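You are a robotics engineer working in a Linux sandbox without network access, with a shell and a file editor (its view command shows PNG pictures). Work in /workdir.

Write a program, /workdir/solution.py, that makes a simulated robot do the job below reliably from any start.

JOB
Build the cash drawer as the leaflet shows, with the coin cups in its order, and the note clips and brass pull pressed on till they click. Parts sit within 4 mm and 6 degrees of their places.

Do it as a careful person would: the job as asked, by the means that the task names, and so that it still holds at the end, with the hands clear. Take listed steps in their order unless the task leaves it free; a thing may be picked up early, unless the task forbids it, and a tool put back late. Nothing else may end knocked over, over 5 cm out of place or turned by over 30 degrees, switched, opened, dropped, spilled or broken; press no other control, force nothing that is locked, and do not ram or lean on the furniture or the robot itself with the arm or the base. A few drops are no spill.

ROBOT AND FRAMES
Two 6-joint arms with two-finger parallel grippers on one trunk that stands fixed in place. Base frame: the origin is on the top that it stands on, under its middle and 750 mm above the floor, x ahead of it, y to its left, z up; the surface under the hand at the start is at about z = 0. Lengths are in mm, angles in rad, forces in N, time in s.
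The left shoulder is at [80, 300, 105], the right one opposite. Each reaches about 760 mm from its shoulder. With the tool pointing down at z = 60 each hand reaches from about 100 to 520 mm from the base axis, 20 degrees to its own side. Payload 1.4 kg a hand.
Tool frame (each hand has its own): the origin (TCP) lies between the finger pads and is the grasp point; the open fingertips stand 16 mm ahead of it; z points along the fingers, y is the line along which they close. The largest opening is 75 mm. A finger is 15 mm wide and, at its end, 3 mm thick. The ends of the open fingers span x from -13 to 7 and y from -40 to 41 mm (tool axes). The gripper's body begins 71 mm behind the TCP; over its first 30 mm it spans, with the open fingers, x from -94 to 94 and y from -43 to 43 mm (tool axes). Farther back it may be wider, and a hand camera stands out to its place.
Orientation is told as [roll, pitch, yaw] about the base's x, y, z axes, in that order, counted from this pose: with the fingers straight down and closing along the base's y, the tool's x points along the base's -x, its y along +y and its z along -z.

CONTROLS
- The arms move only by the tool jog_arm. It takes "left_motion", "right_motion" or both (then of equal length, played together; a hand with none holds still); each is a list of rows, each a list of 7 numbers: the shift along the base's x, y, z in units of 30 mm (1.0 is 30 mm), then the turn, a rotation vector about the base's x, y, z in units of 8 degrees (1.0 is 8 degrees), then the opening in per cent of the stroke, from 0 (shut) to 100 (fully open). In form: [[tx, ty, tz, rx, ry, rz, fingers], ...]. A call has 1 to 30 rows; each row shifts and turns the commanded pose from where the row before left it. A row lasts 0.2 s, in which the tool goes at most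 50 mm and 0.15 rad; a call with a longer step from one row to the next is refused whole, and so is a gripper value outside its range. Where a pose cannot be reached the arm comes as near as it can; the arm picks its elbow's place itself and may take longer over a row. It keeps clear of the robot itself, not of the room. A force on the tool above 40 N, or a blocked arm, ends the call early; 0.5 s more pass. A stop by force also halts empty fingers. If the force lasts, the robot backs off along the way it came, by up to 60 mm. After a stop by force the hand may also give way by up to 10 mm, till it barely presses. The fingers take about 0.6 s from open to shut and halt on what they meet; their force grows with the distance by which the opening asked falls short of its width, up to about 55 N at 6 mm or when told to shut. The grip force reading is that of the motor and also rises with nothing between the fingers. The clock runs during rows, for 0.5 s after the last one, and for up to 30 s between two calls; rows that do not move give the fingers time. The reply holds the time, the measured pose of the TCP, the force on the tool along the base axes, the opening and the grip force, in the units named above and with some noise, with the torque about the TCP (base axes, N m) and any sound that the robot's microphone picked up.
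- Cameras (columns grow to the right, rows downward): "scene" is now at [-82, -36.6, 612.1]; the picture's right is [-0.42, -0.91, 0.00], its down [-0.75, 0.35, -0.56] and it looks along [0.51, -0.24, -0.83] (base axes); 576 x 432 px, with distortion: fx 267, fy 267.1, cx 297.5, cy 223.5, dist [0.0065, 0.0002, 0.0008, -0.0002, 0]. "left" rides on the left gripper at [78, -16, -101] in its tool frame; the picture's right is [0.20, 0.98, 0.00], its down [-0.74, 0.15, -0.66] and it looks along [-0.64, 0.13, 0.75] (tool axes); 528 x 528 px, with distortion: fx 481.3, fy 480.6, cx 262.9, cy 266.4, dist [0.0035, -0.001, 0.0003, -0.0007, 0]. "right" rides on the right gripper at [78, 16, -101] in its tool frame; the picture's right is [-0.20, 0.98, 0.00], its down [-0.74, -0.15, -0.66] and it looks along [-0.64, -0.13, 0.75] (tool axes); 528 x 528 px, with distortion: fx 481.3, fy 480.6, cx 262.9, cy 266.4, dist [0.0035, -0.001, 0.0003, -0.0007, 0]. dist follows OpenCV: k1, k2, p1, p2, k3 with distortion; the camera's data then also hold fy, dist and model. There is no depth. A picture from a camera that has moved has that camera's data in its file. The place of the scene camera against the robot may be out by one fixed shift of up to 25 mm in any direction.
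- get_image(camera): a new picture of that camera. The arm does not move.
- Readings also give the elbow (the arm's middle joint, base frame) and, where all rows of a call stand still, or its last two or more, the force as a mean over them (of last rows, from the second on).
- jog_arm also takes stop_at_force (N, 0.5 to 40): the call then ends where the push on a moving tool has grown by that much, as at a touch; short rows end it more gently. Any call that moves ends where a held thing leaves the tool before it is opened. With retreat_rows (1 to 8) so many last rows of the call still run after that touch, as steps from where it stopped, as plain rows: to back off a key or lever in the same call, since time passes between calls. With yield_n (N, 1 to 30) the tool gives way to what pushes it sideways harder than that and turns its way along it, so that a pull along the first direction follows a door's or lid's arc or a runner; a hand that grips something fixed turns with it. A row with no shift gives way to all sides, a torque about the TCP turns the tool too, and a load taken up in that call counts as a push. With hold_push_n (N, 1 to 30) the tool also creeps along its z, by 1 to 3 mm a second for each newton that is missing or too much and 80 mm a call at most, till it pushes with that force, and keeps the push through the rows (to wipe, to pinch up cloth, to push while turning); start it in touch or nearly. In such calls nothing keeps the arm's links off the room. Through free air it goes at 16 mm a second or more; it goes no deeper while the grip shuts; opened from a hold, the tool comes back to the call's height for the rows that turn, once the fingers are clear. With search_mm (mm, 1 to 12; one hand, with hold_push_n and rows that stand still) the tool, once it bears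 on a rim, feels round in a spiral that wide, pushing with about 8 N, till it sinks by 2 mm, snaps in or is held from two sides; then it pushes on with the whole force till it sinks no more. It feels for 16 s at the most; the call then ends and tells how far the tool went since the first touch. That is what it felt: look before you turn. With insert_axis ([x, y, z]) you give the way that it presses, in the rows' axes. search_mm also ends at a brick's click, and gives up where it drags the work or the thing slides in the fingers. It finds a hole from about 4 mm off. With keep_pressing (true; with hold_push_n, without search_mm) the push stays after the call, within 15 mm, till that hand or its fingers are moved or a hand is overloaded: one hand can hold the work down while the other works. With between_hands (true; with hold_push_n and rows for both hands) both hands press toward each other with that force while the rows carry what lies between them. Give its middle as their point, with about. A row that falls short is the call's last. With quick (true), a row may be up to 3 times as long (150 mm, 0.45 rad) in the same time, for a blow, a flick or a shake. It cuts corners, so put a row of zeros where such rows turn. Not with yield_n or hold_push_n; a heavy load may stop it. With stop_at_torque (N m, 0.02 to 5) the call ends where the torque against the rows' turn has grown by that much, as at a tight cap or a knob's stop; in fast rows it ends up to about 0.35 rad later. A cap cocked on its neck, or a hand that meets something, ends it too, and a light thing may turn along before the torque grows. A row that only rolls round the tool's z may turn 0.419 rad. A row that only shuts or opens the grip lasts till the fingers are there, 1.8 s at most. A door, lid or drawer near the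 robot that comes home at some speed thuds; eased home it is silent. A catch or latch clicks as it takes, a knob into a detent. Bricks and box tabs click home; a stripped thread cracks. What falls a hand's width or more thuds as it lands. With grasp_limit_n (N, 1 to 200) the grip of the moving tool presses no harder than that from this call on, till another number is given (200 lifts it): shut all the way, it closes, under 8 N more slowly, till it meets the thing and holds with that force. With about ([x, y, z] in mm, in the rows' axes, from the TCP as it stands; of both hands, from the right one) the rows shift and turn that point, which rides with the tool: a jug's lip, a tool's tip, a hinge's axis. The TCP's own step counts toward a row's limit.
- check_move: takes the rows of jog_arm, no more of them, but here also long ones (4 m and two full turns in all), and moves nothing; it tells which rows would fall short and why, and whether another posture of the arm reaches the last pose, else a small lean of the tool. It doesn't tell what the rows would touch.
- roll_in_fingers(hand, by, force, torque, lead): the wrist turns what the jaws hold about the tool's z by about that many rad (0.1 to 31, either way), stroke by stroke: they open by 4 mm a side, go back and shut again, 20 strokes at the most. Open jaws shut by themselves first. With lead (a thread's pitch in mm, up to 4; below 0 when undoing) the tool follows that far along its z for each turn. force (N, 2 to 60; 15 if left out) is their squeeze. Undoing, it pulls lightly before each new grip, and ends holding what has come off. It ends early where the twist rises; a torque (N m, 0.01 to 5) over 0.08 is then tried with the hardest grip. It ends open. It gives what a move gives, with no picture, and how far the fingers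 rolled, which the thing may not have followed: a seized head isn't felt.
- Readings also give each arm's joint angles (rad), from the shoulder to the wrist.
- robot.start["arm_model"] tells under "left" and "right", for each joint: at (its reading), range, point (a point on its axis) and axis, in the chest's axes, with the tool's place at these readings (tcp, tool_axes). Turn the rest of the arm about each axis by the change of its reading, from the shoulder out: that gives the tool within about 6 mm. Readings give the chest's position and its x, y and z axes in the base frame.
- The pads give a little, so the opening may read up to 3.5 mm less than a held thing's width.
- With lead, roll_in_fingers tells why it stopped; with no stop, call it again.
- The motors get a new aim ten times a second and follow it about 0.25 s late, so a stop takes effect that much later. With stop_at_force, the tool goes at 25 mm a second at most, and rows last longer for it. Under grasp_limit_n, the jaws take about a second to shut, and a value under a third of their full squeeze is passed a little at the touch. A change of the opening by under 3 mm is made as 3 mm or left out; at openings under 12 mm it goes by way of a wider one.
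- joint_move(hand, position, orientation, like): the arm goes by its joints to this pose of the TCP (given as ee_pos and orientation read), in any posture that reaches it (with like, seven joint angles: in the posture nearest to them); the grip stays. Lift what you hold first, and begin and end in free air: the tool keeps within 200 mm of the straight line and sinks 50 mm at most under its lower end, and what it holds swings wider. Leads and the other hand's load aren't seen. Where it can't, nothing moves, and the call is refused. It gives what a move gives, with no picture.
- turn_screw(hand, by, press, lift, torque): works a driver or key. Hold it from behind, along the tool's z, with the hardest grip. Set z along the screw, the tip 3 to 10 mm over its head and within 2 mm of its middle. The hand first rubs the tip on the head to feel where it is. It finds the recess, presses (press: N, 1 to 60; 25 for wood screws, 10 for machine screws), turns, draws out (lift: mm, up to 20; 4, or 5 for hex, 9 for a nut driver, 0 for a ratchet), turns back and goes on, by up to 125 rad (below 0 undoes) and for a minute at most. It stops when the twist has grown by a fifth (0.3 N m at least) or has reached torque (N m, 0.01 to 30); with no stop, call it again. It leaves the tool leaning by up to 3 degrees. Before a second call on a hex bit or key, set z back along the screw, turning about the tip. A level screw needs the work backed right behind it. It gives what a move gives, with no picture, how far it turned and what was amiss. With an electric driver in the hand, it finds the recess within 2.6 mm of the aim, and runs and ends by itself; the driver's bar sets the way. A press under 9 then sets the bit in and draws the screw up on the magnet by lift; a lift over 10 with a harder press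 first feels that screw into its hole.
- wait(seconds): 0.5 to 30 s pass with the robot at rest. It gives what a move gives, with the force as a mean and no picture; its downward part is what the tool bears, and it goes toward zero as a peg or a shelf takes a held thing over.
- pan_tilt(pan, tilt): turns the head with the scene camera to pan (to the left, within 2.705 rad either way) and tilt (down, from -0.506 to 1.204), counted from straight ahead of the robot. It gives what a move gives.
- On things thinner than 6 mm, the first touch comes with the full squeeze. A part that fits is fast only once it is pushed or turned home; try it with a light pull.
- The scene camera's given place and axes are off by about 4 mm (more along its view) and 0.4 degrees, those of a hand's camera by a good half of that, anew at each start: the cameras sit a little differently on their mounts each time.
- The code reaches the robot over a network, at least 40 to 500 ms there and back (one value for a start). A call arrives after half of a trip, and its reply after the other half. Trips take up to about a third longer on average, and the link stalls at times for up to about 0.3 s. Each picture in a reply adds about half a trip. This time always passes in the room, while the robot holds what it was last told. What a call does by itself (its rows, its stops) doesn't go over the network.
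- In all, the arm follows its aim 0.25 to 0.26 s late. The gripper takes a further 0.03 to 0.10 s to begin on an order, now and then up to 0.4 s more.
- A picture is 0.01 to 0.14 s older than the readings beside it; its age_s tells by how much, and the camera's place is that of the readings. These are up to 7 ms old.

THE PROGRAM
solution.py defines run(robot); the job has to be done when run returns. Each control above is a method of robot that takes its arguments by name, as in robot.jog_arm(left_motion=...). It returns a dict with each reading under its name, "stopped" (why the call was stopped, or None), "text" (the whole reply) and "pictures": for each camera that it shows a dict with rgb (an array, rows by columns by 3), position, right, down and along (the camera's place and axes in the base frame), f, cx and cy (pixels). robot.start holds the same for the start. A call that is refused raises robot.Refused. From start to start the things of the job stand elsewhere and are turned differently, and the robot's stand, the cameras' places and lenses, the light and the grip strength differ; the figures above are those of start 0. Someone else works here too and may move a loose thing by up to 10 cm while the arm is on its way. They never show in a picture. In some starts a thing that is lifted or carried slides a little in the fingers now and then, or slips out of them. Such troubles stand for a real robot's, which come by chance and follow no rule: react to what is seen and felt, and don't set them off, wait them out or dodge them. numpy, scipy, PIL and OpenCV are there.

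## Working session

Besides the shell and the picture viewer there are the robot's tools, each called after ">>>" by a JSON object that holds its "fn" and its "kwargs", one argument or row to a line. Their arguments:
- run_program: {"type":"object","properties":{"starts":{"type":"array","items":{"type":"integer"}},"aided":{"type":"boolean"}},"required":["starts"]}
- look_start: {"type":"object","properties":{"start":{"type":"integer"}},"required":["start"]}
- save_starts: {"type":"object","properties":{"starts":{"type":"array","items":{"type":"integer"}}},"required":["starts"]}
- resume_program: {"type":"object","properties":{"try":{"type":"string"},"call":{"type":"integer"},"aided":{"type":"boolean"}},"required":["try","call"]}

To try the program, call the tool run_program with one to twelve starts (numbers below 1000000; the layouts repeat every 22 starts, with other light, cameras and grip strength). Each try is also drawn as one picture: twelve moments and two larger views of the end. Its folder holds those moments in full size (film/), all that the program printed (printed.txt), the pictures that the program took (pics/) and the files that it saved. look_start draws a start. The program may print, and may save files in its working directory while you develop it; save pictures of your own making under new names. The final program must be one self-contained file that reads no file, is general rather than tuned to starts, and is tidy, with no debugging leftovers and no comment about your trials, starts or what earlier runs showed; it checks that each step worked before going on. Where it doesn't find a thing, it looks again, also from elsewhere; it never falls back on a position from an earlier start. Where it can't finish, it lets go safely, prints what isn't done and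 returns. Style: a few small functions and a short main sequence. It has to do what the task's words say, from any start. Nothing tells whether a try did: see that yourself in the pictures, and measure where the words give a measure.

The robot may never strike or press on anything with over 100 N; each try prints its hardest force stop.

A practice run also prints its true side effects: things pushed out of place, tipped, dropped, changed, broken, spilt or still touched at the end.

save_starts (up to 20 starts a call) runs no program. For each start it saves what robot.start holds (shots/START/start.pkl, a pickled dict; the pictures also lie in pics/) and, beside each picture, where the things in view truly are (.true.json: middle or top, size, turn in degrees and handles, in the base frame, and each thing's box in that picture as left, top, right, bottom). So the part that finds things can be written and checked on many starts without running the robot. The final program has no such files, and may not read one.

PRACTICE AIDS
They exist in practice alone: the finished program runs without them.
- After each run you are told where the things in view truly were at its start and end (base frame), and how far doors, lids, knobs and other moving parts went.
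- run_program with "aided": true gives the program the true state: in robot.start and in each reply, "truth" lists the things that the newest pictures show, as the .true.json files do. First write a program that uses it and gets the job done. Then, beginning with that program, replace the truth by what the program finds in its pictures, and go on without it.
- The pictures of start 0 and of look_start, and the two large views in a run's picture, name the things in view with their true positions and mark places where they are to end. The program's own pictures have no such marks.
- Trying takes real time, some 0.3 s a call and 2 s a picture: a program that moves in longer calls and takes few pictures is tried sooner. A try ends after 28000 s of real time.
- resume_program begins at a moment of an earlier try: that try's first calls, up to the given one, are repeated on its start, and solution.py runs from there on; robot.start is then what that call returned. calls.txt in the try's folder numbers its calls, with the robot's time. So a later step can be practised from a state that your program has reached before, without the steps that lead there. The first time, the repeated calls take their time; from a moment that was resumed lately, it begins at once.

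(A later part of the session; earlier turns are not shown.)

```bash
cd /workdir; cat src/g_planning.py src/h_handling.py
```

```text
# ---------------------------------------------------------------- planning

PLAY_ROOM = 12
RELAY_COST, PASSING_COST = 5, 6
SKEWS = [pose(z=10) @ pose(roll=roll, yaw=yaw) @ pose(z=-10) for roll in (0, 9, -9) for yaw in (0, 12, -12)]


def tool_costs(world, part, T, options, lift=28, margin=0.03):
    """What each of some grasps costs each arm with the part at a pose; infinite if out of reach or blocked."""
    tools, widths = T @ np.array([grasp.pose for grasp in options]), np.array([grasp.width for grasp in options])
    slant, costs = np.degrees(np.arccos(np.clip(-tools[:, 2, 2], -1, 1))), np.full((2, len(options)), np.inf)
    for row, arm in zip(costs, world.arms):
        k = np.nonzero((slant < 62) & (norm(tools[:, :3, 3] - arm.points[1]) < 700))[0]
        if not len(k):
            continue
        q, miss = arm.solve(tools[k], margin=margin)
        others, misses = arm.solve(np.array([pose(z=lift) @ tools[k], tools[k] @ pose(z=-28)]), q, margin=margin)
        miss, gaps = np.maximum(miss, misses.max(0)), np.full(len(k), 6.0)
        for width, angles in itertools.product(set(widths[k]), (q, *others)):
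            left = np.nonzero((miss < 8) & (widths[k] == width) & (gaps > 0.5))[0]
            if len(left):
                gaps[left] = np.minimum(gaps[left], world.room(arm, angles[left], width + PLAY_ROOM, [part, arm.other]))
        stretch = np.maximum(0, 1.15 - others[0, :, 2]) / 0.22
        row[k] = np.where((gaps > 0.5) & (miss < 8), miss + (6 - gaps) * 0.8 + stretch ** 2, np.inf)
    return costs + (slant / 25) ** 2 / 2 + [grasp.cost / 2 for grasp in options]


def picking_costs(world, part):
    """The costs of taking the part from where it lies, and for each grasp the skew with which to come at it."""
    options = part.kind.grasps
    costs = [tool_costs(world, part, part.pose, options)]
    if costs[0].min() > 3 and part not in world.boards:
        costs += [2.5 + tool_costs(world, part, part.pose, [skewed(grasp, skew) for grasp in options]) for skew in SKEWS[1:]]
    costs = np.array(costs)
    for arm, failed in part.failed:
        costs[:, world.arms.index(arm)] += [4 / (1 + np.abs(grasp.pose - failed.pose)[:3, :3].sum()) for grasp in options]
    return costs.min(0), costs.argmin(0)


def skewed(grasp, skew):
    return SimpleNamespace(**{**vars(grasp), 'pose': grasp.pose @ skew})


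def fitting_costs(world, part, goal):
    costs = tool_costs(world, part, world.case.pose @ goal, part.kind.grasps, part.kind.entry + 12, 0.04)
    return np.where([grasp.seats for grasp in part.kind.grasps], costs, np.inf)


def hand_gap(grasp, others):
    """The least gap between a hand in one grasp and a hand in each of some others."""
    fingers, gaps = finger_shape(round(grasp.width + PLAY_ROOM)), []
    for other in others:
        points = np.r_[finger_shape(round(other.width + PLAY_ROOM)).skin(7), HAND.skin(24)]
        points = apply(inv(grasp.pose) @ other.pose, points)
        gaps.append(min(fingers.gap(points).min(), HAND.gap(points).min()))
    return np.array(gaps)


@lru_cache(maxsize=None)
def change_costs(kind):
    """What it costs to get from each grasp of each arm to each other: nothing to keep it, more to pass the part over."""
    seating = np.array([grasp.seats for grasp in kind.grasps])
    passing = np.full((len(seating),) * 2, np.inf)
    for k in np.nonzero(~seating)[0]:
        gaps = hand_gap(kind.grasps[k], list(itertools.compress(kind.grasps, seating)))
        passing[k, seating] = np.where(gaps > 6, PASSING_COST + (30 - gaps) / 6, np.inf)
    keeping = np.where(np.eye(len(seating)), 0, np.inf)
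    return np.block([[keeping, passing], [passing, keeping]])


def meeting(world, giver, grasp):
    """Joint angles at which an arm holds out its load so that the other gets it in a grasp; None if there are none."""
    taker, given, count = giver.other, inv(giver.load.local), 1500
    down = Rotation.align_vectors([[0, 0, -1]], [given[:3, 2] + grasp.pose[:3, 2] + 0.01])[0].as_rotvec()
    places = world.random.uniform([220, -90, 170, 0, 0, -np.pi], [440, 90, 280, 0, 0, np.pi], (count, 6))
    leans = world.random.normal(size=(count, 6)) * [0, 0, 0, 0.25, 0.25, 0]
    poses = from_twist(places) @ from_twist(leans) @ from_twist(np.r_[0, 0, 0, down]) @ pose(*-grasp.pose[:3, 3])
    costs, angles = 0, {}
    for arm, tool in (giver, given), (taker, grasp.pose):
        angles[arm], miss = arm.solve(np.array([poses @ tool, poses @ tool @ pose(z=-60)]), margin=0.12)
        costs += np.where(miss.max(0) < 2, norm((angles[arm][0] - arm.usual) * [0.5, 1, 1, 0.7, 1.5, 0.3]), np.inf)
    for k in np.argsort(costs)[:20]:
        if costs[k] < np.inf and all(world.room(arm, angles[arm][:, k], but=[arm.other]).min() > 25 for arm in angles):
            return angles[giver][0, k]


def free_places(world, part, count):
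    """Poses on the table that is seen to be bare, the roomier ones first."""
    view, cell = world.overview, 5
    grid = np.stack(np.mgrid[0:520:cell, -700:700:cell, 5:6], -1)[:, :, 0].astype(float)
    shares = colour_shares(world, view)
    bare = view.lookup((shares['table'] + shares['wood'] + shares['pale']) * view.open, view.project(grid)) > 0.5
    for node, shape in world.things(part) + [(world.case, DRAWER)]:
        bare &= shape.gap(apply(inv(node.pose), grid)) > 3
    room = cv2.distanceTransform(np.pad(bare & on_table(world, grid), 1).astype(np.uint8), cv2.DIST_L2, 3) * cell
    spots = grid[bare][world.random.integers(bare.sum(), size=3000)] * [1, 1, 0]
    rests = np.array(part.kind.rests)[world.random.integers(-2, len(part.kind.rests), size=len(spots)).clip(0)]
    places = from_twist(np.c_[spots, np.zeros((len(spots), 2)), world.random.uniform(-np.pi, np.pi, len(spots))]) @ rests
    rows, columns, _ = np.moveaxis(((apply(places, part.shape.skin(18)) - grid[0, 0]) / cell + 1.5).astype(int), -1, 0)
    gaps = room[rows.clip(0, len(room) - 1), columns.clip(0, room.shape[1] - 1)].min(1)
    order = np.argsort(world.random.uniform(0, 25, len(gaps)) - np.minimum(gaps, 45))
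    return places[order[gaps[order] > 14]][:count]


def next_leg(world, part, aside=False):
    """The first leg of the cheapest way home, by spots on the table where needed or if the part is to be put `aside`.

    `takers` lists the other hand's grasps, the best first, if the part is to be passed over on this leg.
    """
    start, skews = picking_costs(world, part)
    end, change = fitting_costs(world, part, part.goal), change_costs(part.kind)
    least, places, costs = start.min() + end.min(), [None], [end.ravel()]
    if least == np.inf:
        raise Trouble('no grasp gets at it' if start.min() == np.inf else 'its place is out of reach')
    start, held = start.reshape(-1, 1) + change, [np.full(end.size, np.inf)]
    totals = np.array([np.inf if aside else (start + costs[0]).min()])
    spots = free_places(world, part, 240) if totals[0] > least + RELAY_COST + 2 else []
    for first in range(0, len(spots), 20):
        for place in spots[first:first + 20]:
            places.append(place)
            costs.append(tool_costs(world, part, place, part.kind.grasps).ravel())
            held.append((costs[-1][:, None] + change).min(0))
        legs = np.array([(row + costs).min(1) for row in held]) + RELAY_COST
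        onward = np.r_[0, legs[1:, 0]]
        for _ in range(3):
            onward = np.minimum(onward, (legs + onward).min(1))
        totals = np.r_[totals[0], ((start.min(0) + costs).min(1) + onward)[1:]]
        if totals.min() < least + RELAY_COST + 3 + first / 12:
            break
    if totals.min() == np.inf:
        raise Trouble('no grasp takes it to its place')
    ways = (start + costs[totals.argmin()]).reshape(end.shape * 2)
    side, k, last, _ = np.unravel_index(ways.argmin(), ways.shape)
    takers = [part.kind.grasps[n] for n in np.argsort(ways[side, k, last]) if last != side and ways[side, k, last, n] < np.inf]
    return SimpleNamespace(arm=world.arms[side], grasp=part.kind.grasps[k], skew=SKEWS[skews[side, k]], takers=takers,
                           place=places[totals.argmin()])


def share_out_holes(world):
    """Gives each free hole to the clip that suits it, and puts the clips in order: the middle hole has least room."""
    clips = [clip for clip in world.clips if not clip.fitted]
    holes, costs = [clip.goal for clip in clips], []
    for clip in clips:
        held = (picking_costs(world, clip)[0].reshape(-1, 1) + change_costs(CLIP)).min(0)
        for hole in holes:
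            end, there = fitting_costs(world, clip, hole).ravel(), apart(clip, clip.pose, world.case.pose @ hole) < 8
            costs.append(-99 if there else min((held + end).min(), held.min() + end.min() + RELAY_COST + 3, 99))
    for clip, k in zip(clips, linear_sum_assignment(np.reshape(costs, (len(clips), -1)))[1]):
        clip.goal = holes[k]
    world.clips.sort(key=lambda clip: abs(clip.goal[1, 3] - 1))


def loose_parts(world, *but):
    return [part for part in world.parts if part.known and part.parent is None and not part.fitted and part not in but]


def in_the_way(world, part):
    """Loose parts that stand where the part is to go, or that it would hem in there."""
    found, goal = [], world.case.pose @ part.goal
    for other in loose_parts(world, part):
        gap = part.shape.gap(apply(inv(goal) @ other.pose, other.shape.skin(9)), 60.0).min()
        if gap < 8:
            found.append(other)
        elif gap < 60 and part in world.boards:
            now = picking_costs(world, other)[0].min()
            world.planned = [(SimpleNamespace(pose=goal), part.shape)]
            found += [other] * int(picking_costs(world, other)[0].min() > now + 3)
            world.planned = []
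    return found


def hemming_in(world, part):
    """If no grasp gets at the part, the loose parts around it that can be moved, the nearest first."""
    gaps = {other: part.shape.gap(apply(inv(part.pose) @ other.pose, other.shape.skin(9)), 80.0).min() for other in loose_parts(world, part)}
    near = sorted((other for other in gaps if gaps[other] < 80), key=gaps.get)
    if not near or picking_costs(world, part)[0].min() < 9:
        return []
    return [other for other in near if picking_costs(world, other)[0].min() < 9]


# ---------------------------------------------------------------- handling

PECKS = sorted(itertools.product(range(-2, 3), repeat=2), key=lambda step: np.hypot(*step))[:21]


def hold(arm, part, grasp):
    """Makes the part ride in the hand, square between the pads."""
    error = to_twist(inv(arm.pose) @ part.pose @ grasp.pose) * [1, 0, 1, 0, 1, 0]
    local = from_twist(error) @ inv(grasp.pose)
    part.put(local, spread([1.5, 0.3, 1.5, 0.7, 1.5, 0.5], inv(local)), arm)
    arm.load, part.sure, part.clicked = part, False, False


def come_over(world, arm, part, tool):
    """Brings the hand to just short of a pose on the part, and makes sure that the part is still there."""
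    world.travel(arm, arm.solve(part.pose @ tool @ pose(z=-55), lever=60)[0])
    for _ in range(3):
        before = part.pose @ tool
        if not sees(world, world.snap(arm), part):
            raise Trouble('it is not where it was')
        if norm(to_twist(inv(before) @ part.pose @ tool) * [1, 1, 1, 60, 60, 60]) < 6:
            break
        arm.line(part.pose @ tool @ pose(z=-50))
    arm.line(part.pose @ tool @ pose(z=-30), 10, free=True)
    if not sees(world, world.snap(arm), part):
        raise Trouble('it is not where it was')


def grab(world, arm, part, grasp, skew=SKEWS[0]):
    """Shuts a hand on the part. The grasp stays on the part's list of failed ones till the caller strikes it off."""
    tool = grasp.pose @ skew
    come_over(world, arm, part, tool)
    part.failed.append((arm, grasp))
    arm.open(grasp.width + PLAY_ROOM)
    arm.settle(part.pose @ tool @ pose(z=-28), 2.5)
    arm.line(part.pose @ tool, 10, free=True)
    arm.settle(part.pose @ tool)
    if norm((inv(part.pose @ tool) @ arm.pose)[:3, 3]) > 5:
        raise Trouble('the hand does not get to it')
    arm.open(grasp.shut)
    arm.grasp = grasp
    if not arm.grips():
        raise Trouble(f'the fingers shut to {arm.width} mm')
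    hold(arm, part, grasp)


def pick(world, part, leg):
    """Takes the part and lifts it, right out of the drawer if it is in there."""
    off = astray(world, part).mean(0)
    grab(world, leg.arm, part, leg.grasp, leg.skew)
    leg.arm.line(pose(z=max(28, (part.kind.entry + 10 - off[2]) * (norm(off[:2]) < 10))) @ leg.arm.pose, 10, free=True)
    look_at_load(world, leg.arm)
    part.failed.pop()


def pass_over(world, giver, options):
    """Hands the load to the other arm, in the first of some grasps that it can reach."""
    part = giver.load
    for grasp in options:
        angles = meeting(world, giver, grasp)
        if angles is not None:
            world.travel(giver, angles)
            grab(world, giver.other, part, grasp)
            release(giver)
            look_at_load(world, giver.other)
            return part.failed.pop()
    raise Trouble('the hands cannot meet')


def release(arm, force=0):
    """Opens the hand, while it bears down with a force, and backs it away."""
    arm.push(force)
    arm.load = None
    arm.open(arm.width + PLAY_ROOM)
    arm.line(arm.pose @ pose(z=-60), 12, free=True)
    arm.open(75)


def look_at_load(world, arm):
    """Measures how the held part lies in the fingers, where it may have slid."""
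    part, view = arm.load, world.snap(arm)
    world.orient(view)
    for slack in 1, 3, 7:
        part.doubt(spread([1.5 * slack, 0, 1.5 * slack, 0.3, 1.5 * slack, 0.3], inv(part.local)))
        share, weight = fit(view, [part], 0.5)[part]
        if share >= 0.5 and weight > 8:
            return
    raise Trouble('it does not show in the hand')


def set_down(world, arm, place):
    part = arm.load
    world.travel(arm, arm.solve(pose(z=25) @ place @ inv(part.local), lever=60)[0])
    look_at_load(world, arm)
    arm.line(pose(z=-7) @ place @ inv(part.local), 5)
    error = to_twist(part.pose @ inv(place) @ pose(*place[:2, 3]))
    part.lay(pose(*error[:2], yaw=np.degrees(error[5])) @ pose(*-place[:2, 3]) @ place, [3, 3, 0.3, 0.3, 0.3, 3])
    release(arm)
    part.sure, part.failed = sees(world, world.snap(arm), part), []


def aim(world, part, x, y, z):
    """The tool pose that holds the part so far off its place."""
    return world.case.pose @ pose(x, y, z) @ part.goal @ inv(part.local)


def astray(world, part):
    """How far the part's corners are off their places, along the case's axes."""
    return apply(inv(world.case.pose) @ part.pose, part.shape.corners) - apply(part.goal, part.shape.corners)


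def blocked_height(world, arm):
    """How high the held part has come to rest. Where that is a known stop, the touch corrects what was seen."""
    part = arm.load
    arm.push()
    look_at_load(world, arm)
    T = inv(world.case.pose) @ part.pose
    height = T[2, 3] - part.goal[2, 3]
    stop = min(part.kind.stops, key=lambda stop: abs(stop - height))
    if abs(stop - height) < 4:
        world.kalman.observe((part.jacobian() - adjoint(inv(T)) @ world.case.jacobian())[2], stop - height, 0.5)
    return astray(world, part)[:, 2].max()


def peck(world, arm):
    """Lowers the held part to its seat; where it is blocked, lifts it a little and tries the spots around.

    A board that catches at one end swings in the fingers. It is then moved away from that end, and
    once it has swung far it is left to slide down by itself. Returns the height reached, None if it stays out.
    """
    part = arm.load
    spot = centre = np.zeros(2)
    lowest, tries = part.kind.entry + 4, 0
    while tries < len(PECKS):
        before, drift = part.local, np.clip(astray(world, part)[:, :2].mean(0) - spot, -1.5, 1.5)
        arm.line(aim(world, part, *spot - 0.6 * drift, lowest - 11 - min(tries, 5)), 3)
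        if part in world.boards:
            look_at_load(world, arm)
        heights = astray(world, part)[:, 2]
        if heights.max() < lowest - 2.5 and turn_between(before, part.local) < 2:
            centre, lowest, tries = spot, heights.max(), 0
            continue
        lowest = blocked_height(world, arm)
        if lowest < 5:
            return lowest
        if part in world.boards and turn_between(before, part.local) > 2:
            end = part.goal[:2, :3] @ part.shape.corners[heights.argmax()]
            centre = np.clip(centre - 0.8 * end / norm(end), -1.6, 1.6)
        spot, tries = centre + 1.1 * np.array(PECKS[tries]), tries + 1
        arm.line(aim(world, part, *spot, lowest + 5), 4)
        arm.settle(aim(world, part, *spot, lowest + 5), tries=2)
        if turn_between(inv(arm.grasp.pose), part.local) > 16:
            if lowest > part.kind.entry - 10 or part not in world.boards:
                raise Trouble('it has swung too far in the fingers')
            return lowest


def press(arm):
    """Presses down ever harder, till something clicks."""
    with suppress(Stopped):
        for force in range(8, 41, 4):
            if not arm.clicked:
                arm.push(force)


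def line_up(world, arm):
    """Holds the part just over its way in."""
    part = arm.load
    for height in 20, 8:
        arm.line(aim(world, part, 0, 0, part.kind.entry + height), 4, free=True)
        look_at_load(world, arm)
    arm.settle(aim(world, part, 0, 0, part.kind.entry + 7), 1.0)


def fit_in(world, arm):
    """Works the held part into its place in the case, lets go and looks at it."""
    part, arm.clicked = arm.load, False
    world.travel(arm, arm.solve(aim(world, part, 0, 0, part.kind.entry + 28), lever=60)[0])
    for _ in range(2):
        line_up(world, arm)
        height = peck(world, arm)
        if height is not None:
            break
    else:
        raise Trouble('it does not go in')
    if part.kind.clicks:
        press(arm)
    world.case.doubt(spread([0.6, 0.6, 0, 0, 0, 0.2]))
    part.put(part.goal, spread([1, 1, max(1.5, height / 2), 0.5, 0.5, 0.5]), world.case)
    release(arm, 9 * part.kind.clicks)
    part.clicked = arm.clicked
    part.sure = sees(world, world.snap(arm), part) and is_seated(world, part)


def is_seated(world, part):
    """Whether the part is seen at its place; heights are seen less well than the rest."""
    return norm(astray(world, part) * [1, 1, 0.7]).max() < 4 + 2 * part.clicked


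def put_away(world, arm):
    """Lifts what a hand holds clear of the drawer and sets it down on the table."""
    part = arm.load
    arm.line(pose(z=np.clip(80 - apply(part.pose, part.shape.corners)[:, 2].min(), 0, 75)) @ arm.pose, 6)
    places, held = free_places(world, part, 60), skewed(arm.grasp, inv(part.local @ arm.grasp.pose))
    costs = [tool_costs(world, part, place, [held])[world.arms.index(arm), 0] for place in places]
    if min(costs, default=np.inf) == np.inf:
        raise Trouble('there is no room to put it down')
    set_down(world, arm, places[np.argmin(costs)])


def recover(world, part):
    """Frees the hands after a mishap, an empty one first."""
    for arm in sorted(world.arms, key=lambda arm: arm.load is not None):
        if arm.load:
            with suppress(Trouble):
                arm.push()
                put_away(world, arm)
        if arm.load:
            arm.load.lay(arm.load.pose, [10, 10, 10, 5, 5, 5])
            arm.load = None
        if not world.is_parked(arm):
            with suppress(Trouble):
                arm.push()
                arm.open(arm.width + PLAY_ROOM)
                if arm.pose[2, 3] < 100 or arm.other.load:
                    arm.line(arm.pose @ pose(z=-50), 10)
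                arm.open(75)
    part.sure = False
```

```bash
cd /workdir; cat src/i_main.py; cat dev.py; cat build.py lg.sh sub.py
```

```text
# ---------------------------------------------------------------- the job

def calibrate(world, arm):
    """Learns an arm's errors from pictures of the fixed things, taken from several sides."""
    marks = [(world.case, [x, y, 30]) for x in (70, -70) for y in (130, -130)]
    marks += [(world.rack, [0, 60, 30]), (world.rack, [-30, -60, 30]), (world.holder, [-30, -50, 30])]
    marks = sorted(marks, key=lambda mark: norm(apply(mark[0].pose, [mark[1]])[0] - arm.points[0] - [220, 0, 0]))[:3]
    eyes, good, bad = [], 0, 0
    for body, point in marks * 5:
        view = world.look([arm], apply(body.pose, [point])[0], 260 if good else 310, world.bodies, eyes, 18 if good > 1 else 29)
        eyes.append(arm.camera.pose[:3, 3])
        good, bad = (good + 1, 0) if world.orient(view) else (good, bad + 1)
        if good == 5:
            return
        if bad == 2:
            arm.forget()
            good = bad = 0
    raise Trouble(f'the {arm.side} arm could not be calibrated')


def get_ready(world):
    """Finds the station, calibrates the arms and finds every part."""
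    for arm in world.arms:
        arm.line(pose(-60, 0, 110) @ arm.pose, 30, free=True)
    find_station(world)
    for arm in world.arms[::-1]:
        calibrate(world, arm)
    for part in world.boards + world.cups + [world.pull] + world.clips[::-1]:
        with suppress(Trouble):
            locate(world, part)


def keep_track(world):
    """Looks over the table, and finds again whatever someone has moved."""
    view = world.look_from_above()
    for part in [part for part in world.parts if part.known and has_moved(world, view, part)]:
        part.fitted = False
        locate(world, part)


def carry(world, part, aside=False):
    """Takes a part one leg further: into the drawer, or to a spot on the table."""
    leg = next_leg(world, part, aside)
    pick(world, part, leg)
    if leg.takers:
        pass_over(world, leg.arm, leg.takers)
    if leg.place is None:
        fit_in(world, part.parent)
    else:
        set_down(world, part.parent, leg.place)


def advance(world, part):
    """Does the next thing that the part needs."""
    if not part.sure:
        locate(world, part)
    elif not is_seated(world, part) or part.kind.clicks and not part.clicked:
        keep_track(world)
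        others = in_the_way(world, part) or hemming_in(world, part)
        carry(world, others[0] if others else part, aside=bool(others))
    else:
        part.put(part.goal, spread([1, 1.5, 0.2, 0.2, 0.2, 1.5] if part.kind is CUP else [0.4, 0.6, 0.2, 0.1, 0.1, 0.1]), world.case)
        part.fitted = True


def install(world, parts):
    """Fits parts one after the other, and starts over with one whenever something goes wrong."""
    for _ in range(20 + 5 * len(parts)):
        if all(part.fitted for part in parts):
            return
        if parts is world.clips and all(clip.sure for clip in parts):
            share_out_holes(world)
        part = next(part for part in parts if not part.fitted)
        try:
            advance(world, part)
        except Exception as trouble:
            print(f'{part.name}: {trouble}')
            recover(world, part)
    raise Trouble(f'the {part.name} cannot be fitted')


def run(robot):
    world = World(robot)
    try:
        get_ready(world)
        install(world, world.boards)
        read_leaflet(world)
        for parts in world.cups, world.clips, [world.pull]:
            install(world, parts)
    except Trouble as trouble:
        print('Stopped:', trouble)
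    with suppress(Trouble):
        world.park()
    missing = [part.name for part in world.parts if not part.fitted]
    print('Not fitted: ' + ', '.join(missing) if missing else 'The cash drawer is built.')
"""development wrapper: logging, checkpoints, truth"""
import os
os.environ.setdefault('OPENBLAS_NUM_THREADS','1')
import sys,pickle,time,io,copy,numpy as np,cv2
import sol
from sol import *
np.set_printoptions(precision=2,suppress=True,linewidth=200)
REG={id(v):k for k,v in vars(sol).items() if k.isupper() and isinstance(v,(Kind,Shape))}
REG.update({id(g):'%s.grasps[%d]'%(k,i) for k,v in vars(sol).items() if k.isupper() and hasattr(v,'grasps') for i,g in enumerate(v.grasps)})
REG.update({id(v.shape):k+'.shape' for k,v in vars(sol).items() if k.isupper() and hasattr(v,'grasps')})
class Proxy:
    def __init__(s,robot,n=0): s._r=robot; s.start=robot.start; s.Refused=robot.Refused; s.n=n; s.truth=robot.start.get('truth'); s.t=0; s.pic=None
    def __getattr__(s,k):
        f=getattr(s._r,k)
        def g(**kw):
            r=f(**kw); s.n+=1
            if isinstance(r,dict):
                if r.get('truth'): s.truth=r['truth']
                s.t=r.get('time_s',s.t)
                if k=='get_image': s.pic=r['pictures'][kw['camera']]; s.picn=s.n; s.cam=kw['camera']
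                elif k=='jog_arm':
                    extra=[l for l in r['text'].split('\n') if l and not l.startswith(('left_','right_','left j','right j','chest','head','time_s'))]
                    if extra: print('   [%d] %s'%(s.n,' / '.join(extra)[:300]))
            return r
        return g
class P(pickle.Pickler):
    def persistent_id(s,o):
        if isinstance(o,Proxy): return 'robot'
        return REG.get(id(o))
def dump(o,f):
    with open(f,'wb') as h: P(h).dump(o)
def load(f,robot=None):
    class U(pickle.Unpickler):
        def persistent_load(s,k): return robot if k=='robot' else eval(k,vars(sol))
    return U(open(f,'rb')).load()
def overlay(view,bodies=None,scale=1):
    im=cv2.resize(view.rgb,None,fx=scale,fy=scale,interpolation=cv2.INTER_CUBIC)
    m=cv2.resize(view.open,None,fx=scale,fy=scale,interpolation=cv2.INTER_NEAREST)==0; im[m]=im[m]//2+[40,0,0]
    bodies=bodies or [n for n,_ in view.scene if isinstance(n,Body) and n.known]
    if bodies:
        o=view.outline(bodies,piece=8)
        for uv,t,w,b in zip(o.pixels,o.along,o.weight,o.body):
            p,q=[tuple(np.round(((uv+k*t*.55+.5)*scale-.5)*16).astype(int)) for k in(-1,1)]
            cv2.line(im,p,q,(0,255,0) if bodies[b].sure else (255,0,255),1,cv2.LINE_AA,4)
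    return im if view.size[0]!=view.size[1] else im[::-1,::-1]
S=SimpleNamespace(world=None,quiet=False)
_fit,_snap=sol.fit,World.snap
def snap(self,arm=None):
    v=_snap(self,arm); r=self.robot
    if isinstance(r,Proxy):
        pic=dict(r.pic); pic['rgb']=cv2.imencode('.png',pic['rgb'])[1]; v.n=r.n
        dump((self,arm,pic),'v%04d.pkl'%r.n)
    return v
def fit(view,bodies,*a,**k):
    t=time.time(); before=view.camera.pose; loc={b:b.local for b in bodies}; out=_fit(view,bodies,*a,**k)
    d=to_twist(inv(before)@view.camera.pose); n=getattr(view,'n',0)
    def moved(b):
        e=to_twist(inv(loc[b])@b.local); return '' if norm(e[:3])<.5 and norm(e[3:])<.01 else ' d%.1f/%.1f'%(norm(e[:3]),np.degrees(norm(e[3:])))
    if not S.quiet: print('  fit %d cam %.1fmm %.2fdeg %.1fs '%(n,norm(d[:3]),np.degrees(norm(d[3:])),time.time()-t)+', '.join('%s %.2f/%d%s'%(b.name[:7],s,w,moved(b)) for b,(s,w) in out.items() if w>1))
    if n and S.quiet!=2: cv2.imwrite('o%04d.jpg'%n,overlay(view)[...,::-1],[1,92])
    return out
sol.fit=fit; World.snap=snap
def replay(f):
    """world and view as they were when the picture was taken"""
    class R:
        def get_image(s,camera): return {'pictures':{camera:pic}}
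    w,arm,pic=load(f,R()); pic['rgb']=cv2.imdecode(pic['rgb'],1)
    return w,arm,_snap(w,arm)
def checkpoint(w,tag,extra=None):
    dump((w,extra),'ck%04d.pkl'%w.robot.n); print('CHECKPOINT',tag,w.robot.n,'t=%.0f'%w.robot.t)
def resume(robot,run,n):
    w,e=load('/workdir/runs/%s/ck%04d.pkl'%(run,n),Proxy(robot,n)); S.world=w
    return w,e
def show(T):
    return '(%.1f %.1f %.1f | %.2f %.2f %.2f)'%(*T[:3,3],*Rotation.from_matrix(T[:3,:3]).as_euler('xyz',degrees=True))
def calib(a):
    x=a.kalman.x; print(' ',a.side,'b',x[a.shift],'d',np.degrees(x[a.offset]),'k',x[a.scale]*100,'mount',x[a.camera.slots]*[1,1,1,57,57,57])
def truth_pose(t):
    T=pose(*t['centre'],yaw=t['yaw']+90); n=t['name']
    if 'cup' in n: return T@pose(z=-27)
    if 'clip' in n: return T@pose(39,0,17.5)
    if 'pull' in n: return T@pose(6.2,0,7)
    if 'divider' in n: return T@pose(yaw=-90)
    return T
def seed(w,things):
    """places from the truth"""
    by=lambda k:[t for t in things if k in t['name']]
    d=min(by('divider'),key=lambda t:t['centre'][0])['centre']; cx,cy=d[0]+69,d[1]+345
    w.jig.lay(pose(cx,cy),[.01,.01,.01,0,0,0]); w.case.lay(pose(cx,cy),[.1,.1,.01,0,0,.02],w.jig); w.rack.lay(pose(cx+21,cy-345),[3,3,.01,0,0,.5]); w.holder.lay(pose(cx+127,cy+315),[3,3,.01,0,0,.5])
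    w.leaflet.lay(pose(cx+180,cy-240),[1,1,0,0,0,1])
    for b,t in zip(w.boards,by('back')+by('rail')+by('divider')+by('front')):
        b.lay(truth_pose(t),[.7,2,.1,.1,1,.3],w.rack if abs(t['centre'][1]-cy+345)<10 and t['centre'][0]>cx-100 else None)
    for b,t in list(zip(w.cups,by('cup')))+list(zip(w.clips,by('clip')))+list(zip([w.pull],by('pull'))):
        T=truth_pose(t)
        if b.kind is CLIP and t['centre'][2]<16: T=pose(*t['centre'],yaw=t['yaw']+90)@pose(roll=90)@pose(39,0,17.5)
        b.lay(T,[4,4,.3,.3,.3,4])
    for b in w.bodies: b.sure=b.known

LOG=[]
_follow=Arm.follow
def follow(a,way,speed=40,force=np.zeros(3),still=1,free=False):
    q0=a.q
    try: out=_follow(a,way,speed,force,still,free)
    except Trouble: print('FOLLOW FAILED from',q0,'to',way[-1],'at',a.q,'cmd',a.command,show(a.pose)); raise
    return out
Arm.follow=follow
def wrap(name,before=None,after=None):
    f=getattr(sol,name)
    def g(*a,**k):
        if before: before(*a,**k)
        out=f(*a,**k)
        if after: after(out,*a,**k)
        return out
    setattr(sol,name,g); globals()[name]=g
def off(w,p): return show(inv(w.case.pose@p.goal)@p.pose) if p.goal is not None else ''
def at(w): return '[%d]'%w.robot.n if isinstance(w.robot,Proxy) else ''
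def timed(name,say):
    f=getattr(sol,name)
    def g(*a,**k):
        t=time.time(); out=f(*a,**k); print(say(out,*a,**k),'%.0fs'%(time.time()-t)); return out
    setattr(sol,name,g); globals()[name]=g
def tilt(T): return np.degrees(np.arccos(np.clip(-T[2,2],-1,1)))
timed('next_leg',lambda l,w,p,aside=False:'LEG %s %s %s grasp %d tilt %.0f skew %d -> %s'%(p.name,'ASIDE'*aside,l.arm.side,[g is l.grasp for g in p.kind.grasps].index(True),tilt(p.pose@l.grasp.pose),[s is l.skew for s in SKEWS].index(True),'PASS '*bool(l.takers)+('home tilt %.0f'%tilt(w.case.pose@p.goal@(l.takers+[l.grasp])[0].pose) if l.place is None else show(l.place))))
wrap('look_at_load',None,lambda o,w,a:print('   in hand',at(w),show(a.load.local@a.grasp.pose),'off',off(w,a.load)))
wrap('hold',lambda a,p,g:print(' hold',at(a),'width',a.width,show(inv(p.pose@g.pose)@a.pose)))
wrap('blocked_height',None,lambda o,w,a:print('   blocked at %.1f'%o,off(w,a.load)))
wrap('calibrate',None,lambda o,w,a:calib(a))
wrap('locate',lambda w,p:print('locate',p.name,at(w)),lambda o,w,p:print('LOCATED',p.name,at(w),show(p.pose)))
wrap('confirm',None,lambda o,w,p:o or print(' NOT CONFIRMED',p.name,at(w)))
wrap('examine',lambda w,p,x,e:print(' examine',x,at(w)))
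import traceback
wrap('recover',lambda w,p:(isinstance(sys.exc_info()[1],(Trouble,type(None))) or traceback.print_exc(file=sys.stdout),print('RECOVER',at(w),[(a.side,a.width,bool(a.load)) for a in w.arms]),dump((w,None),'tr%04d.pkl'%w.robot.n)))
wrap('pass_over',lambda w,a,o:print('PASS',at(w)),lambda r,w,a,o:print('PASSED',at(w),a.q,a.other.q))
timed('meeting',lambda q,w,a,g:'  meeting grasp %d %s'%([x is g for x in a.load.kind.grasps].index(True),q))
wrap('read_leaflet',None,lambda o,w:(setattr(w,'read',True),print('LEAFLET',[c.colour for c in w.cups],at(w))))
wrap('has_moved',None,lambda o,w,v,p:o and print('HAS MOVED',p.name,at(w)))
wrap('get_ready',None,lambda o,w:checkpoint(w,'ready'))
wrap('advance',None,lambda o,w,p:p.fitted and checkpoint(w,'FITTED '+p.name))
wrap('fit_in',lambda w,a:setattr(S,'p',a.load),lambda o,w,a:print(' PLACED',at(w),S.p.sure,S.p.clicked,off(w,S.p),'%.1f'%norm(astray(w,S.p)).max()))
_wp=sol.weigh_poses
def weigh_poses(w,v,p,*a):
    q=S.quiet; S.quiet=2
    try: tr=_wp(w,v,p,*a)
    finally: S.quiet=q
    if tr and not q:
        second=max([x.score for x in tr if apart(p,x.pose,tr[0].pose)>10],default=0)
        print('  weigh %d %.2f/%d score %d rival %d'%(getattr(v,'n',0),tr[0].share,tr[0].weight,tr[0].score,second),show(tr[0].pose),'' if looks_right(w,v,p,tr[0].pose) else 'COLOUR')
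    return tr
sol.weigh_poses=weigh_poses
_tp=sol.try_pose
def try_pose(*a,**k):
    q=S.quiet; S.quiet=2
    try: return _tp(*a,**k)
    finally: S.quiet=q
sol.try_pose=try_pose
_line=Arm.line
def line(a,T,speed=20,**k):
    out=_line(a,T,speed,**k); c=sys._getframe(1).f_code.co_name
    if c in('peck',) and S.world:
        w=S.world; p=a.load; print('  %s aim %.1f %.1f %.0f'%(at(a),*(inv(w.case.pose@p.goal)@T@p.local)[:3,3]),off(w,p),'F %.0f %.0f %.0f'%tuple(a.force))
    return out
Arm.line=line
_push=Arm.push
def push(a,force=0):
    _push(a,force)
    if force: print('   press',at(a),force,off(S.world,a.load) if a.load else show(a.pose),'F',a.force)
Arm.push=push
_travel=World.travel
def travel(w,a,goal,**k):
    try: return _travel(w,a,goal,**k)
    except Trouble as e:
        print('TRAVEL FAILED',e,at(w),a.side,a.q,show(a.pose),'->',goal,show(a.forward(goal)),'room',w.room(a,np.array([a.q,goal])))
        if isinstance(w.robot,Proxy): dump((w,a,goal),'travel%d.pkl'%w.robot.n)
        raise
World.travel=travel
_init=World.__init__
def init(w,r): _init(w,r); S.world=w
World.__init__=init
def main(robot):
    import traceback
    out=sys.stdout; sys.stdout=open('log.txt','w',buffering=1); t0=time.time()
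    try:
        if os.path.exists('/workdir/from.txt'):
            r,f=open('/workdir/from.txt').read().split(); robot=Proxy(robot,int(f[2:])); w,_=load('/workdir/runs/%s/%s.pkl'%(r,f),robot); S.world=w
            sol.World=lambda r:w; sol.get_ready=lambda w:0
            if f[:2]=='tr': recover(w,[p for p in w.parts if not p.fitted][0])
            if hasattr(w,'read'): sol.read_leaflet=lambda w:0
        else: robot=Proxy(robot)
        if os.path.exists('/workdir/hook.py'): exec(open('/workdir/hook.py').read(),globals())
        sol.run(robot)
    except Exception: traceback.print_exc(file=sys.stdout)
    print('END t=%.0f calls=%d real=%.0f cpu=%.0f'%(robot.t,robot.n,time.time()-t0,time.process_time()))
    sys.stdout=out; print(''.join(open('log.txt').readlines()[-2:]))
import glob,sys
src=''.join(open(f).read() for f in sorted(glob.glob('/workdir/src/*.py')))
open('/workdir/sol.py','w').write(src)
if len(sys.argv)>1: open('/workdir/solution.py','w').write(src)
# usage: lg.sh RUN [pattern-to-drop]
grep -v "^  fit\|^$\|^locate\|   in hand\|\] aim \|   press \|^ hold\|CHECKPOINT\|${2:-zzzz}" runs/$1/log.txt | cut -c1-${3:-150}
def sub(f,a,b):
    s=open(f).read(); assert s.count(a)>=1,(f,a); open(f,'w').write(s.replace(a,b,1))
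def cut(f,a,b,new):
    s=open(f).read(); i=s.index(a); j=s.index(b,i+1) if b else len(s); open(f,'w').write(s[:i]+new+s[j:])
```

```bash
cd /workdir; ls runs | tail -30; sh lg.sh 030_start18 'weigh\|examine' 170 | head -150
```

```text
025_start0
025_start1
025_start11
025_start12
025_start13
025_start14
025_start17
025_start18
025_start2
025_start6
026_start1
026_start13
026_start6
026_start7
026_start8
027_start0
027_start3
027_start5
027_start6
028_start5
029_start3
029_start5
030_start1
030_start11
030_start14
030_start18
030_start2
030_start3
030_start6
030_start8
  right b [-12.51  -0.95  -4.81] d [-0.48 -0.35 -0.43 -2.72 -1.01  1.9 ] k [-0.06  1.04 -0.27 -0.23  0.01 -0.09] mount [-1.44 -0.25 -2.91  0.2  -0.14  0.  ]
  left b [22.11  1.74 -2.55] d [ 0.8  -0.4   1.29  3.7   2.67  5.39] k [ 0.33  1.44 -0.62 -0.15  0.28  0.05] mount [-0.56  1.51  3.2  -0.16  0.02 -0.01]
LOCATED back board [33] (389.1 -559.7 32.1 | -0.01 -0.19 -0.16)
LOCATED cross rail [35] (347.0 -559.7 22.9 | 0.00 -0.47 -0.13)
LOCATED divider [37] (309.0 -559.5 28.9 | 0.28 -0.04 -90.13)
LOCATED divider [39] (270.9 -559.4 28.8 | 0.11 0.04 -90.12)
LOCATED oak front [41] (441.3 -560.0 40.8 | 0.04 -0.37 -0.16)
LOCATED red cup [48] (338.2 -12.1 -0.7 | 0.14 -0.69 -2.04)
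LOCATED green cup [56] (157.3 -307.1 -0.5 | -0.01 0.02 -36.74)
LOCATED blue cup [62] (257.0 8.2 -0.2 | 0.54 -0.22 -91.89)
LOCATED yellow cup [69] (157.8 165.7 0.2 | -0.15 0.36 -3.28)
LOCATED black cup [76] (94.3 47.0 -0.0 | 0.24 0.40 -75.86)
LOCATED white cup [82] (312.6 102.9 -0.2 | 0.04 -0.06 41.99)
LOCATED brass pull [84] (416.2 -9.5 29.7 | 0.30 -0.11 0.31)
 NOT CONFIRMED note clip [88]
LOCATED note clip [92] (463.5 174.1 48.0 | -4.73 0.75 52.37)
 NOT CONFIRMED note clip [96]
LOCATED note clip [105] (438.3 64.8 12.8 | -90.00 0.03 2.06)
 NOT CONFIRMED note clip [109]
LOCATED note clip [120] (103.7 -90.2 12.8 | -89.99 0.01 79.76)
LEG back board  right grasp 27 tilt 8 skew 0 -> home tilt 8 1s
   blocked at 0.5 (0.6 -0.5 0.1 | -0.16 -0.31 -0.31)
 PLACED [160] True False (0.8 0.4 0.1 | -0.10 0.19 -0.15) 1.3
LEG cross rail  right grasp 21 tilt 0 skew 0 -> home tilt 0 1s
   blocked at 39.9 (1.3 1.0 33.0 | 2.80 -0.47 -0.02)
   blocked at 9.8 (0.9 1.8 1.5 | -3.37 -0.36 0.09)
   blocked at 3.6 (0.8 3.3 0.5 | -1.28 -0.30 0.27)
 PLACED [212] True False (0.1 1.4 -0.8 | -0.52 -0.05 -0.02) 2.6
LEG divider  right grasp 12 tilt 0 skew 0 -> home tilt 0 0s
   blocked at 17.4 (-1.9 0.9 16.4 | -0.03 -0.59 0.65)
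   blocked at 17.9 (-2.7 1.9 16.3 | -0.33 0.93 0.17)
   blocked at 17.1 (-3.0 1.0 16.4 | -0.05 0.44 0.53)
   blocked at 17.0 (-2.5 0.8 16.3 | 0.26 0.37 0.32)
   blocked at 2.8 (1.1 0.3 0.2 | -0.41 -1.52 -0.07)
 PLACED [277] True False (0.2 0.3 -0.6 | -0.00 0.05 -0.23) 0.9
LEG divider  right grasp 12 tilt 0 skew 0 -> home tilt 0 0s
   blocked at 19.0 (-0.4 0.7 16.4 | 0.07 -1.54 0.15)
   blocked at 18.4 (-0.8 0.9 16.3 | 0.09 -1.22 0.43)
   blocked at 19.3 (-1.2 1.1 16.2 | -0.01 -1.79 0.48)
   blocked at 18.1 (-1.6 1.2 16.1 | 0.06 -1.18 0.52)
   blocked at 16.7 (-0.7 1.2 16.2 | -0.27 -0.30 0.51)
   blocked at 17.2 (-3.4 1.1 16.4 | -0.08 0.50 0.35)
   blocked at 17.1 (-1.3 0.3 16.3 | 0.08 0.44 0.31)
   blocked at 17.2 (-0.4 0.6 16.3 | 0.08 0.55 0.03)
   blocked at 19.2 (-0.5 0.3 16.3 | 0.05 1.74 -0.13)
   blocked at 18.6 (-0.8 0.5 16.5 | 0.15 -1.27 0.45)
   blocked at 17.8 (-0.2 1.4 16.4 | 0.05 0.80 -0.30)
   blocked at 19.2 (-0.4 0.5 16.3 | 0.02 1.68 0.03)
   blocked at 18.6 (-0.1 0.7 16.5 | -0.02 1.28 -0.14)
   blocked at 16.8 (-2.5 0.7 16.4 | 0.17 0.23 -0.05)
   blocked at 17.4 (-1.3 0.3 16.3 | 0.38 0.63 0.25)
   blocked at 16.9 (-1.0 1.1 16.4 | 0.01 0.29 -0.33)
   blocked at 18.4 (-1.2 0.8 16.4 | -0.01 1.19 0.11)
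   blocked at 17.6 (-2.8 0.8 16.4 | 0.19 0.71 0.07)
   blocked at 18.5 (-1.9 1.1 16.4 | 0.16 1.23 -0.25)
   blocked at 18.1 (-0.8 0.2 16.5 | 0.08 0.93 0.39)
   blocked at 17.4 (-2.1 1.2 16.5 | -0.08 0.53 -0.22)
   blocked at 17.1 (0.5 1.0 16.3 | 0.08 -0.50 0.43)
   blocked at 16.5 (-1.2 1.6 16.4 | -0.08 -0.00 -0.00)
   blocked at 18.2 (-1.2 0.9 16.4 | -0.06 1.09 0.48)
   blocked at 17.1 (-1.0 0.9 16.4 | 0.01 0.42 0.14)
   blocked at 18.9 (-1.2 0.8 16.4 | -0.07 1.46 0.09)
   blocked at 17.1 (-1.0 0.9 16.5 | 0.02 0.37 0.21)
   blocked at 16.9 (-1.3 0.5 16.4 | 0.08 0.32 0.37)
   blocked at 18.1 (-1.3 1.1 16.4 | 0.02 1.02 -0.12)
   blocked at 18.1 (-1.5 0.8 16.4 | -0.06 1.00 0.03)
   blocked at 19.3 (-1.3 0.9 16.5 | 0.01 1.66 -0.07)
   blocked at 18.2 (-0.7 0.6 16.4 | 0.10 1.06 -0.19)
   blocked at 18.2 (-0.5 0.2 16.4 | -0.06 1.06 0.13)
   blocked at 17.2 (-0.3 0.8 16.5 | 0.22 -0.37 0.23)
   blocked at 17.1 (-1.4 0.8 16.5 | 0.27 0.36 0.13)
   blocked at 17.9 (-1.0 -0.0 16.4 | 0.21 0.90 0.46)
   blocked at 17.1 (-0.2 0.9 16.5 | -0.25 0.36 -0.17)
   blocked at 18.0 (-1.1 1.0 16.4 | -0.05 0.92 0.21)
   blocked at 16.5 (-2.6 0.6 16.4 | 0.05 0.05 0.30)
   blocked at 18.7 (-0.3 0.8 16.5 | 0.20 -1.30 0.20)
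   blocked at 17.5 (-0.2 0.3 16.5 | 0.32 0.60 0.64)
   blocked at 20.0 (-2.5 0.5 16.4 | 0.31 2.12 0.21)
   blocked at 18.4 (-1.9 -0.0 16.5 | 0.49 1.13 0.43)
   blocked at 17.0 (-1.2 -0.1 16.5 | 0.62 -0.24 0.57)
   blocked at 17.4 (-4.2 -0.2 16.5 | 0.46 0.53 0.72)
   blocked at 16.8 (-1.8 0.3 16.6 | 0.55 0.10 0.58)
   blocked at 18.7 (-1.4 0.7 16.5 | 0.61 1.31 -0.03)
   blocked at 4.3 (0.4 0.2 1.3 | 0.51 -1.75 0.26)
 PLACED [627] True False (0.2 -0.2 -0.4 | 0.14 -0.06 0.02) 0.6
LEG oak front  right grasp 32 tilt 16 skew 0 -> home tilt 16 1s
   blocked at 55.8 (-0.7 -0.6 53.9 | 0.63 -0.44 -0.26)
   blocked at 56.3 (-0.3 -0.1 53.9 | 0.84 -0.33 -0.25)
   blocked at 56.0 (-1.3 -0.3 54.0 | 0.71 0.29 0.00)
   blocked at 55.9 (0.0 -1.0 54.0 | 0.67 -0.55 -0.38)
   blocked at 55.8 (1.8 3.2 53.9 | 0.59 -1.48 0.30)
   blocked at 56.1 (2.9 -0.4 54.0 | 0.66 -1.34 -0.01)
   blocked at 56.1 (2.6 2.2 54.0 | 0.67 -1.55 0.19)
   blocked at 55.7 (3.0 5.2 53.9 | 0.58 -1.28 0.25)
   blocked at 56.3 (4.5 3.3 54.0 | 0.75 -1.43 0.01)
   blocked at 56.0 (4.7 4.7 54.0 | 0.66 -1.27 0.27)
   blocked at 55.5 (0.4 2.9 53.9 | 0.49 -1.70 -0.03)
   blocked at 55.7 (4.0 2.7 54.0 | 0.52 -1.72 0.32)
   blocked at 56.0 (3.9 5.8 54.0 | 0.62 -1.52 -0.31)
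   blocked at 55.7 (6.0 4.5 53.9 | 0.59 -1.30 0.16)
   blocked at 55.4 (1.7 3.0 53.9 | 0.47 -1.60 0.35)
   blocked at 55.3 (0.8 4.0 53.9 | 0.43 -1.45 -0.10)
   blocked at 55.6 (1.9 2.8 54.0 | 0.49 -1.63 0.42)
   blocked at 55.4 (3.4 6.1 53.9 | 0.46 -1.65 0.49)
   blocked at 56.1 (4.1 2.4 54.0 | 0.66 -1.43 0.30)
   blocked at 56.0 (5.8 5.7 54.0 | 0.59 -1.97 0.11)
   blocked at 55.5 (5.4 3.5 54.0 | 0.47 -1.39 0.55)
   blocked at 55.3 (3.2 3.1 53.9 | 0.44 -1.01 0.36)
   blocked at 55.2 (2.1 2.5 53.9 | 0.40 -1.13 0.31)
   blocked at 55.6 (3.5 4.5 53.9 | 0.50 -1.55 0.29)
   blocked at 55.1 (3.7 3.2 53.9 | 0.36 -1.49 0.34)
   blocked at 55.3 (3.4 5.0 53.9 | 0.42 -1.31 0.47)
   blocked at 55.6 (3.5 3.7 54.0 | 0.52 -1.47 0.37)
   blocked at 55.0 (2.2 2.7 53.9 | 0.33 -1.21 0.64)
   blocked at 55.4 (2.3 4.6 53.9 | 0.46 -1.48 0.41)
   blocked at 55.7 (3.9 1.9 54.0 | 0.55 -1.24 0.25)
   blocked at 55.8 (3.8 2.9 54.0 | 0.61 -1.03 0.08)
   blocked at 55.1 (0.7 3.0 53.8 | 0.36 -1.58 0.61)
   blocked at 55.3 (2.6 1.4 53.9 | 0.42 -1.52 0.63)
   blocked at 55.5 (2.0 4.3 53.8 | 0.50 -1.47 0.18)
   blocked at 55.8 (5.5 4.4 53.9 | 0.59 -1.54 0.51)
   blocked at 55.6 (1.4 1.5 53.9 | 0.51 -1.72 0.44)
   blocked at 54.4 (0.6 3.9 53.8 | 0.14 -1.61 0.27)
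   blocked at 55.5 (0.4 0.4 53.8 | 0.57 -0.79 0.30)
   blocked at 54.3 (1.1 4.0 53.8 | 0.10 -0.99 0.37)
   blocked at 56.4 (3.0 1.0 54.1 | 0.72 -1.53 0.14)
   blocked at 56.1 (4.3 5.7 54.1 | 0.67 -1.28 0.65)
   blocked at 56.7 (5.0 3.0 54.1 | 0.83 -1.59 0.27)
oak front: it does not go in
RECOVER [955] [('left', 75.0, False), ('right', 17.8, True)]
LOCATED oak front [967] (242.2 -202.6 95.0 | -0.22 0.29 1.34)
LEG oak front  right grasp 20 tilt 0 skew 0 -> home tilt 0 0s
   blocked at 53.7 (-0.6 0.8 53.3 | -0.07 -1.21 0.02)
   blocked at 54.4 (0.1 0.9 53.0 | -0.43 -1.39 0.27)
   blocked at 44.5 (-0.3 0.9 39.7 | 1.72 0.27 0.15)
   blocked at 2.2 (-0.4 0.8 1.2 | 0.37 0.27 0.37)
 PLACED [1027] True False (0.6 0.7 0.6 | 0.01 0.24 0.00) 1.2
LEAFLET ['white', 'yellow', 'red', 'green', 'blue', 'black'] [1029]
LEG white cup  left grasp 13 tilt 24 skew 0 -> home tilt 24 0s
   blocked at -0.5 (0.9 -1.2 -0.7 | -0.54 -0.05 0.25)
 PLACED [1062] True False (0.9 -0.8 -0.9 | 0.09 -0.15 0.49) 1.8
LEG yellow cup  right grasp 0 tilt 24 skew 0 -> home tilt 24 0s
   blocked at 0.5 (0.7 -0.0 0.2 | -0.26 0.39 -0.38)
 PLACED [1095] True False (1.0 0.1 -0.9 | -0.26 -0.08 -0.35) 1.6
LEG red cup  right grasp 4 tilt 8 skew 0 -> home tilt 8 0s
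   blocked at -0.2 (0.7 -2.0 -0.4 | -0.30 -0.12 -0.49)
 PLACED [1127] True False (0.4 -0.5 -2.3 | 0.39 0.19 -0.26) 2.8
LEG green cup  right grasp 4 tilt 8 skew 0 -> home tilt 8 0s
   blocked at 0.6 (0.7 0.8 0.1 | 1.17 0.07 -0.01)
 PLACED [1160] True False (0.8 0.1 -1.2 | 0.48 0.09 -0.11) 1.7
```

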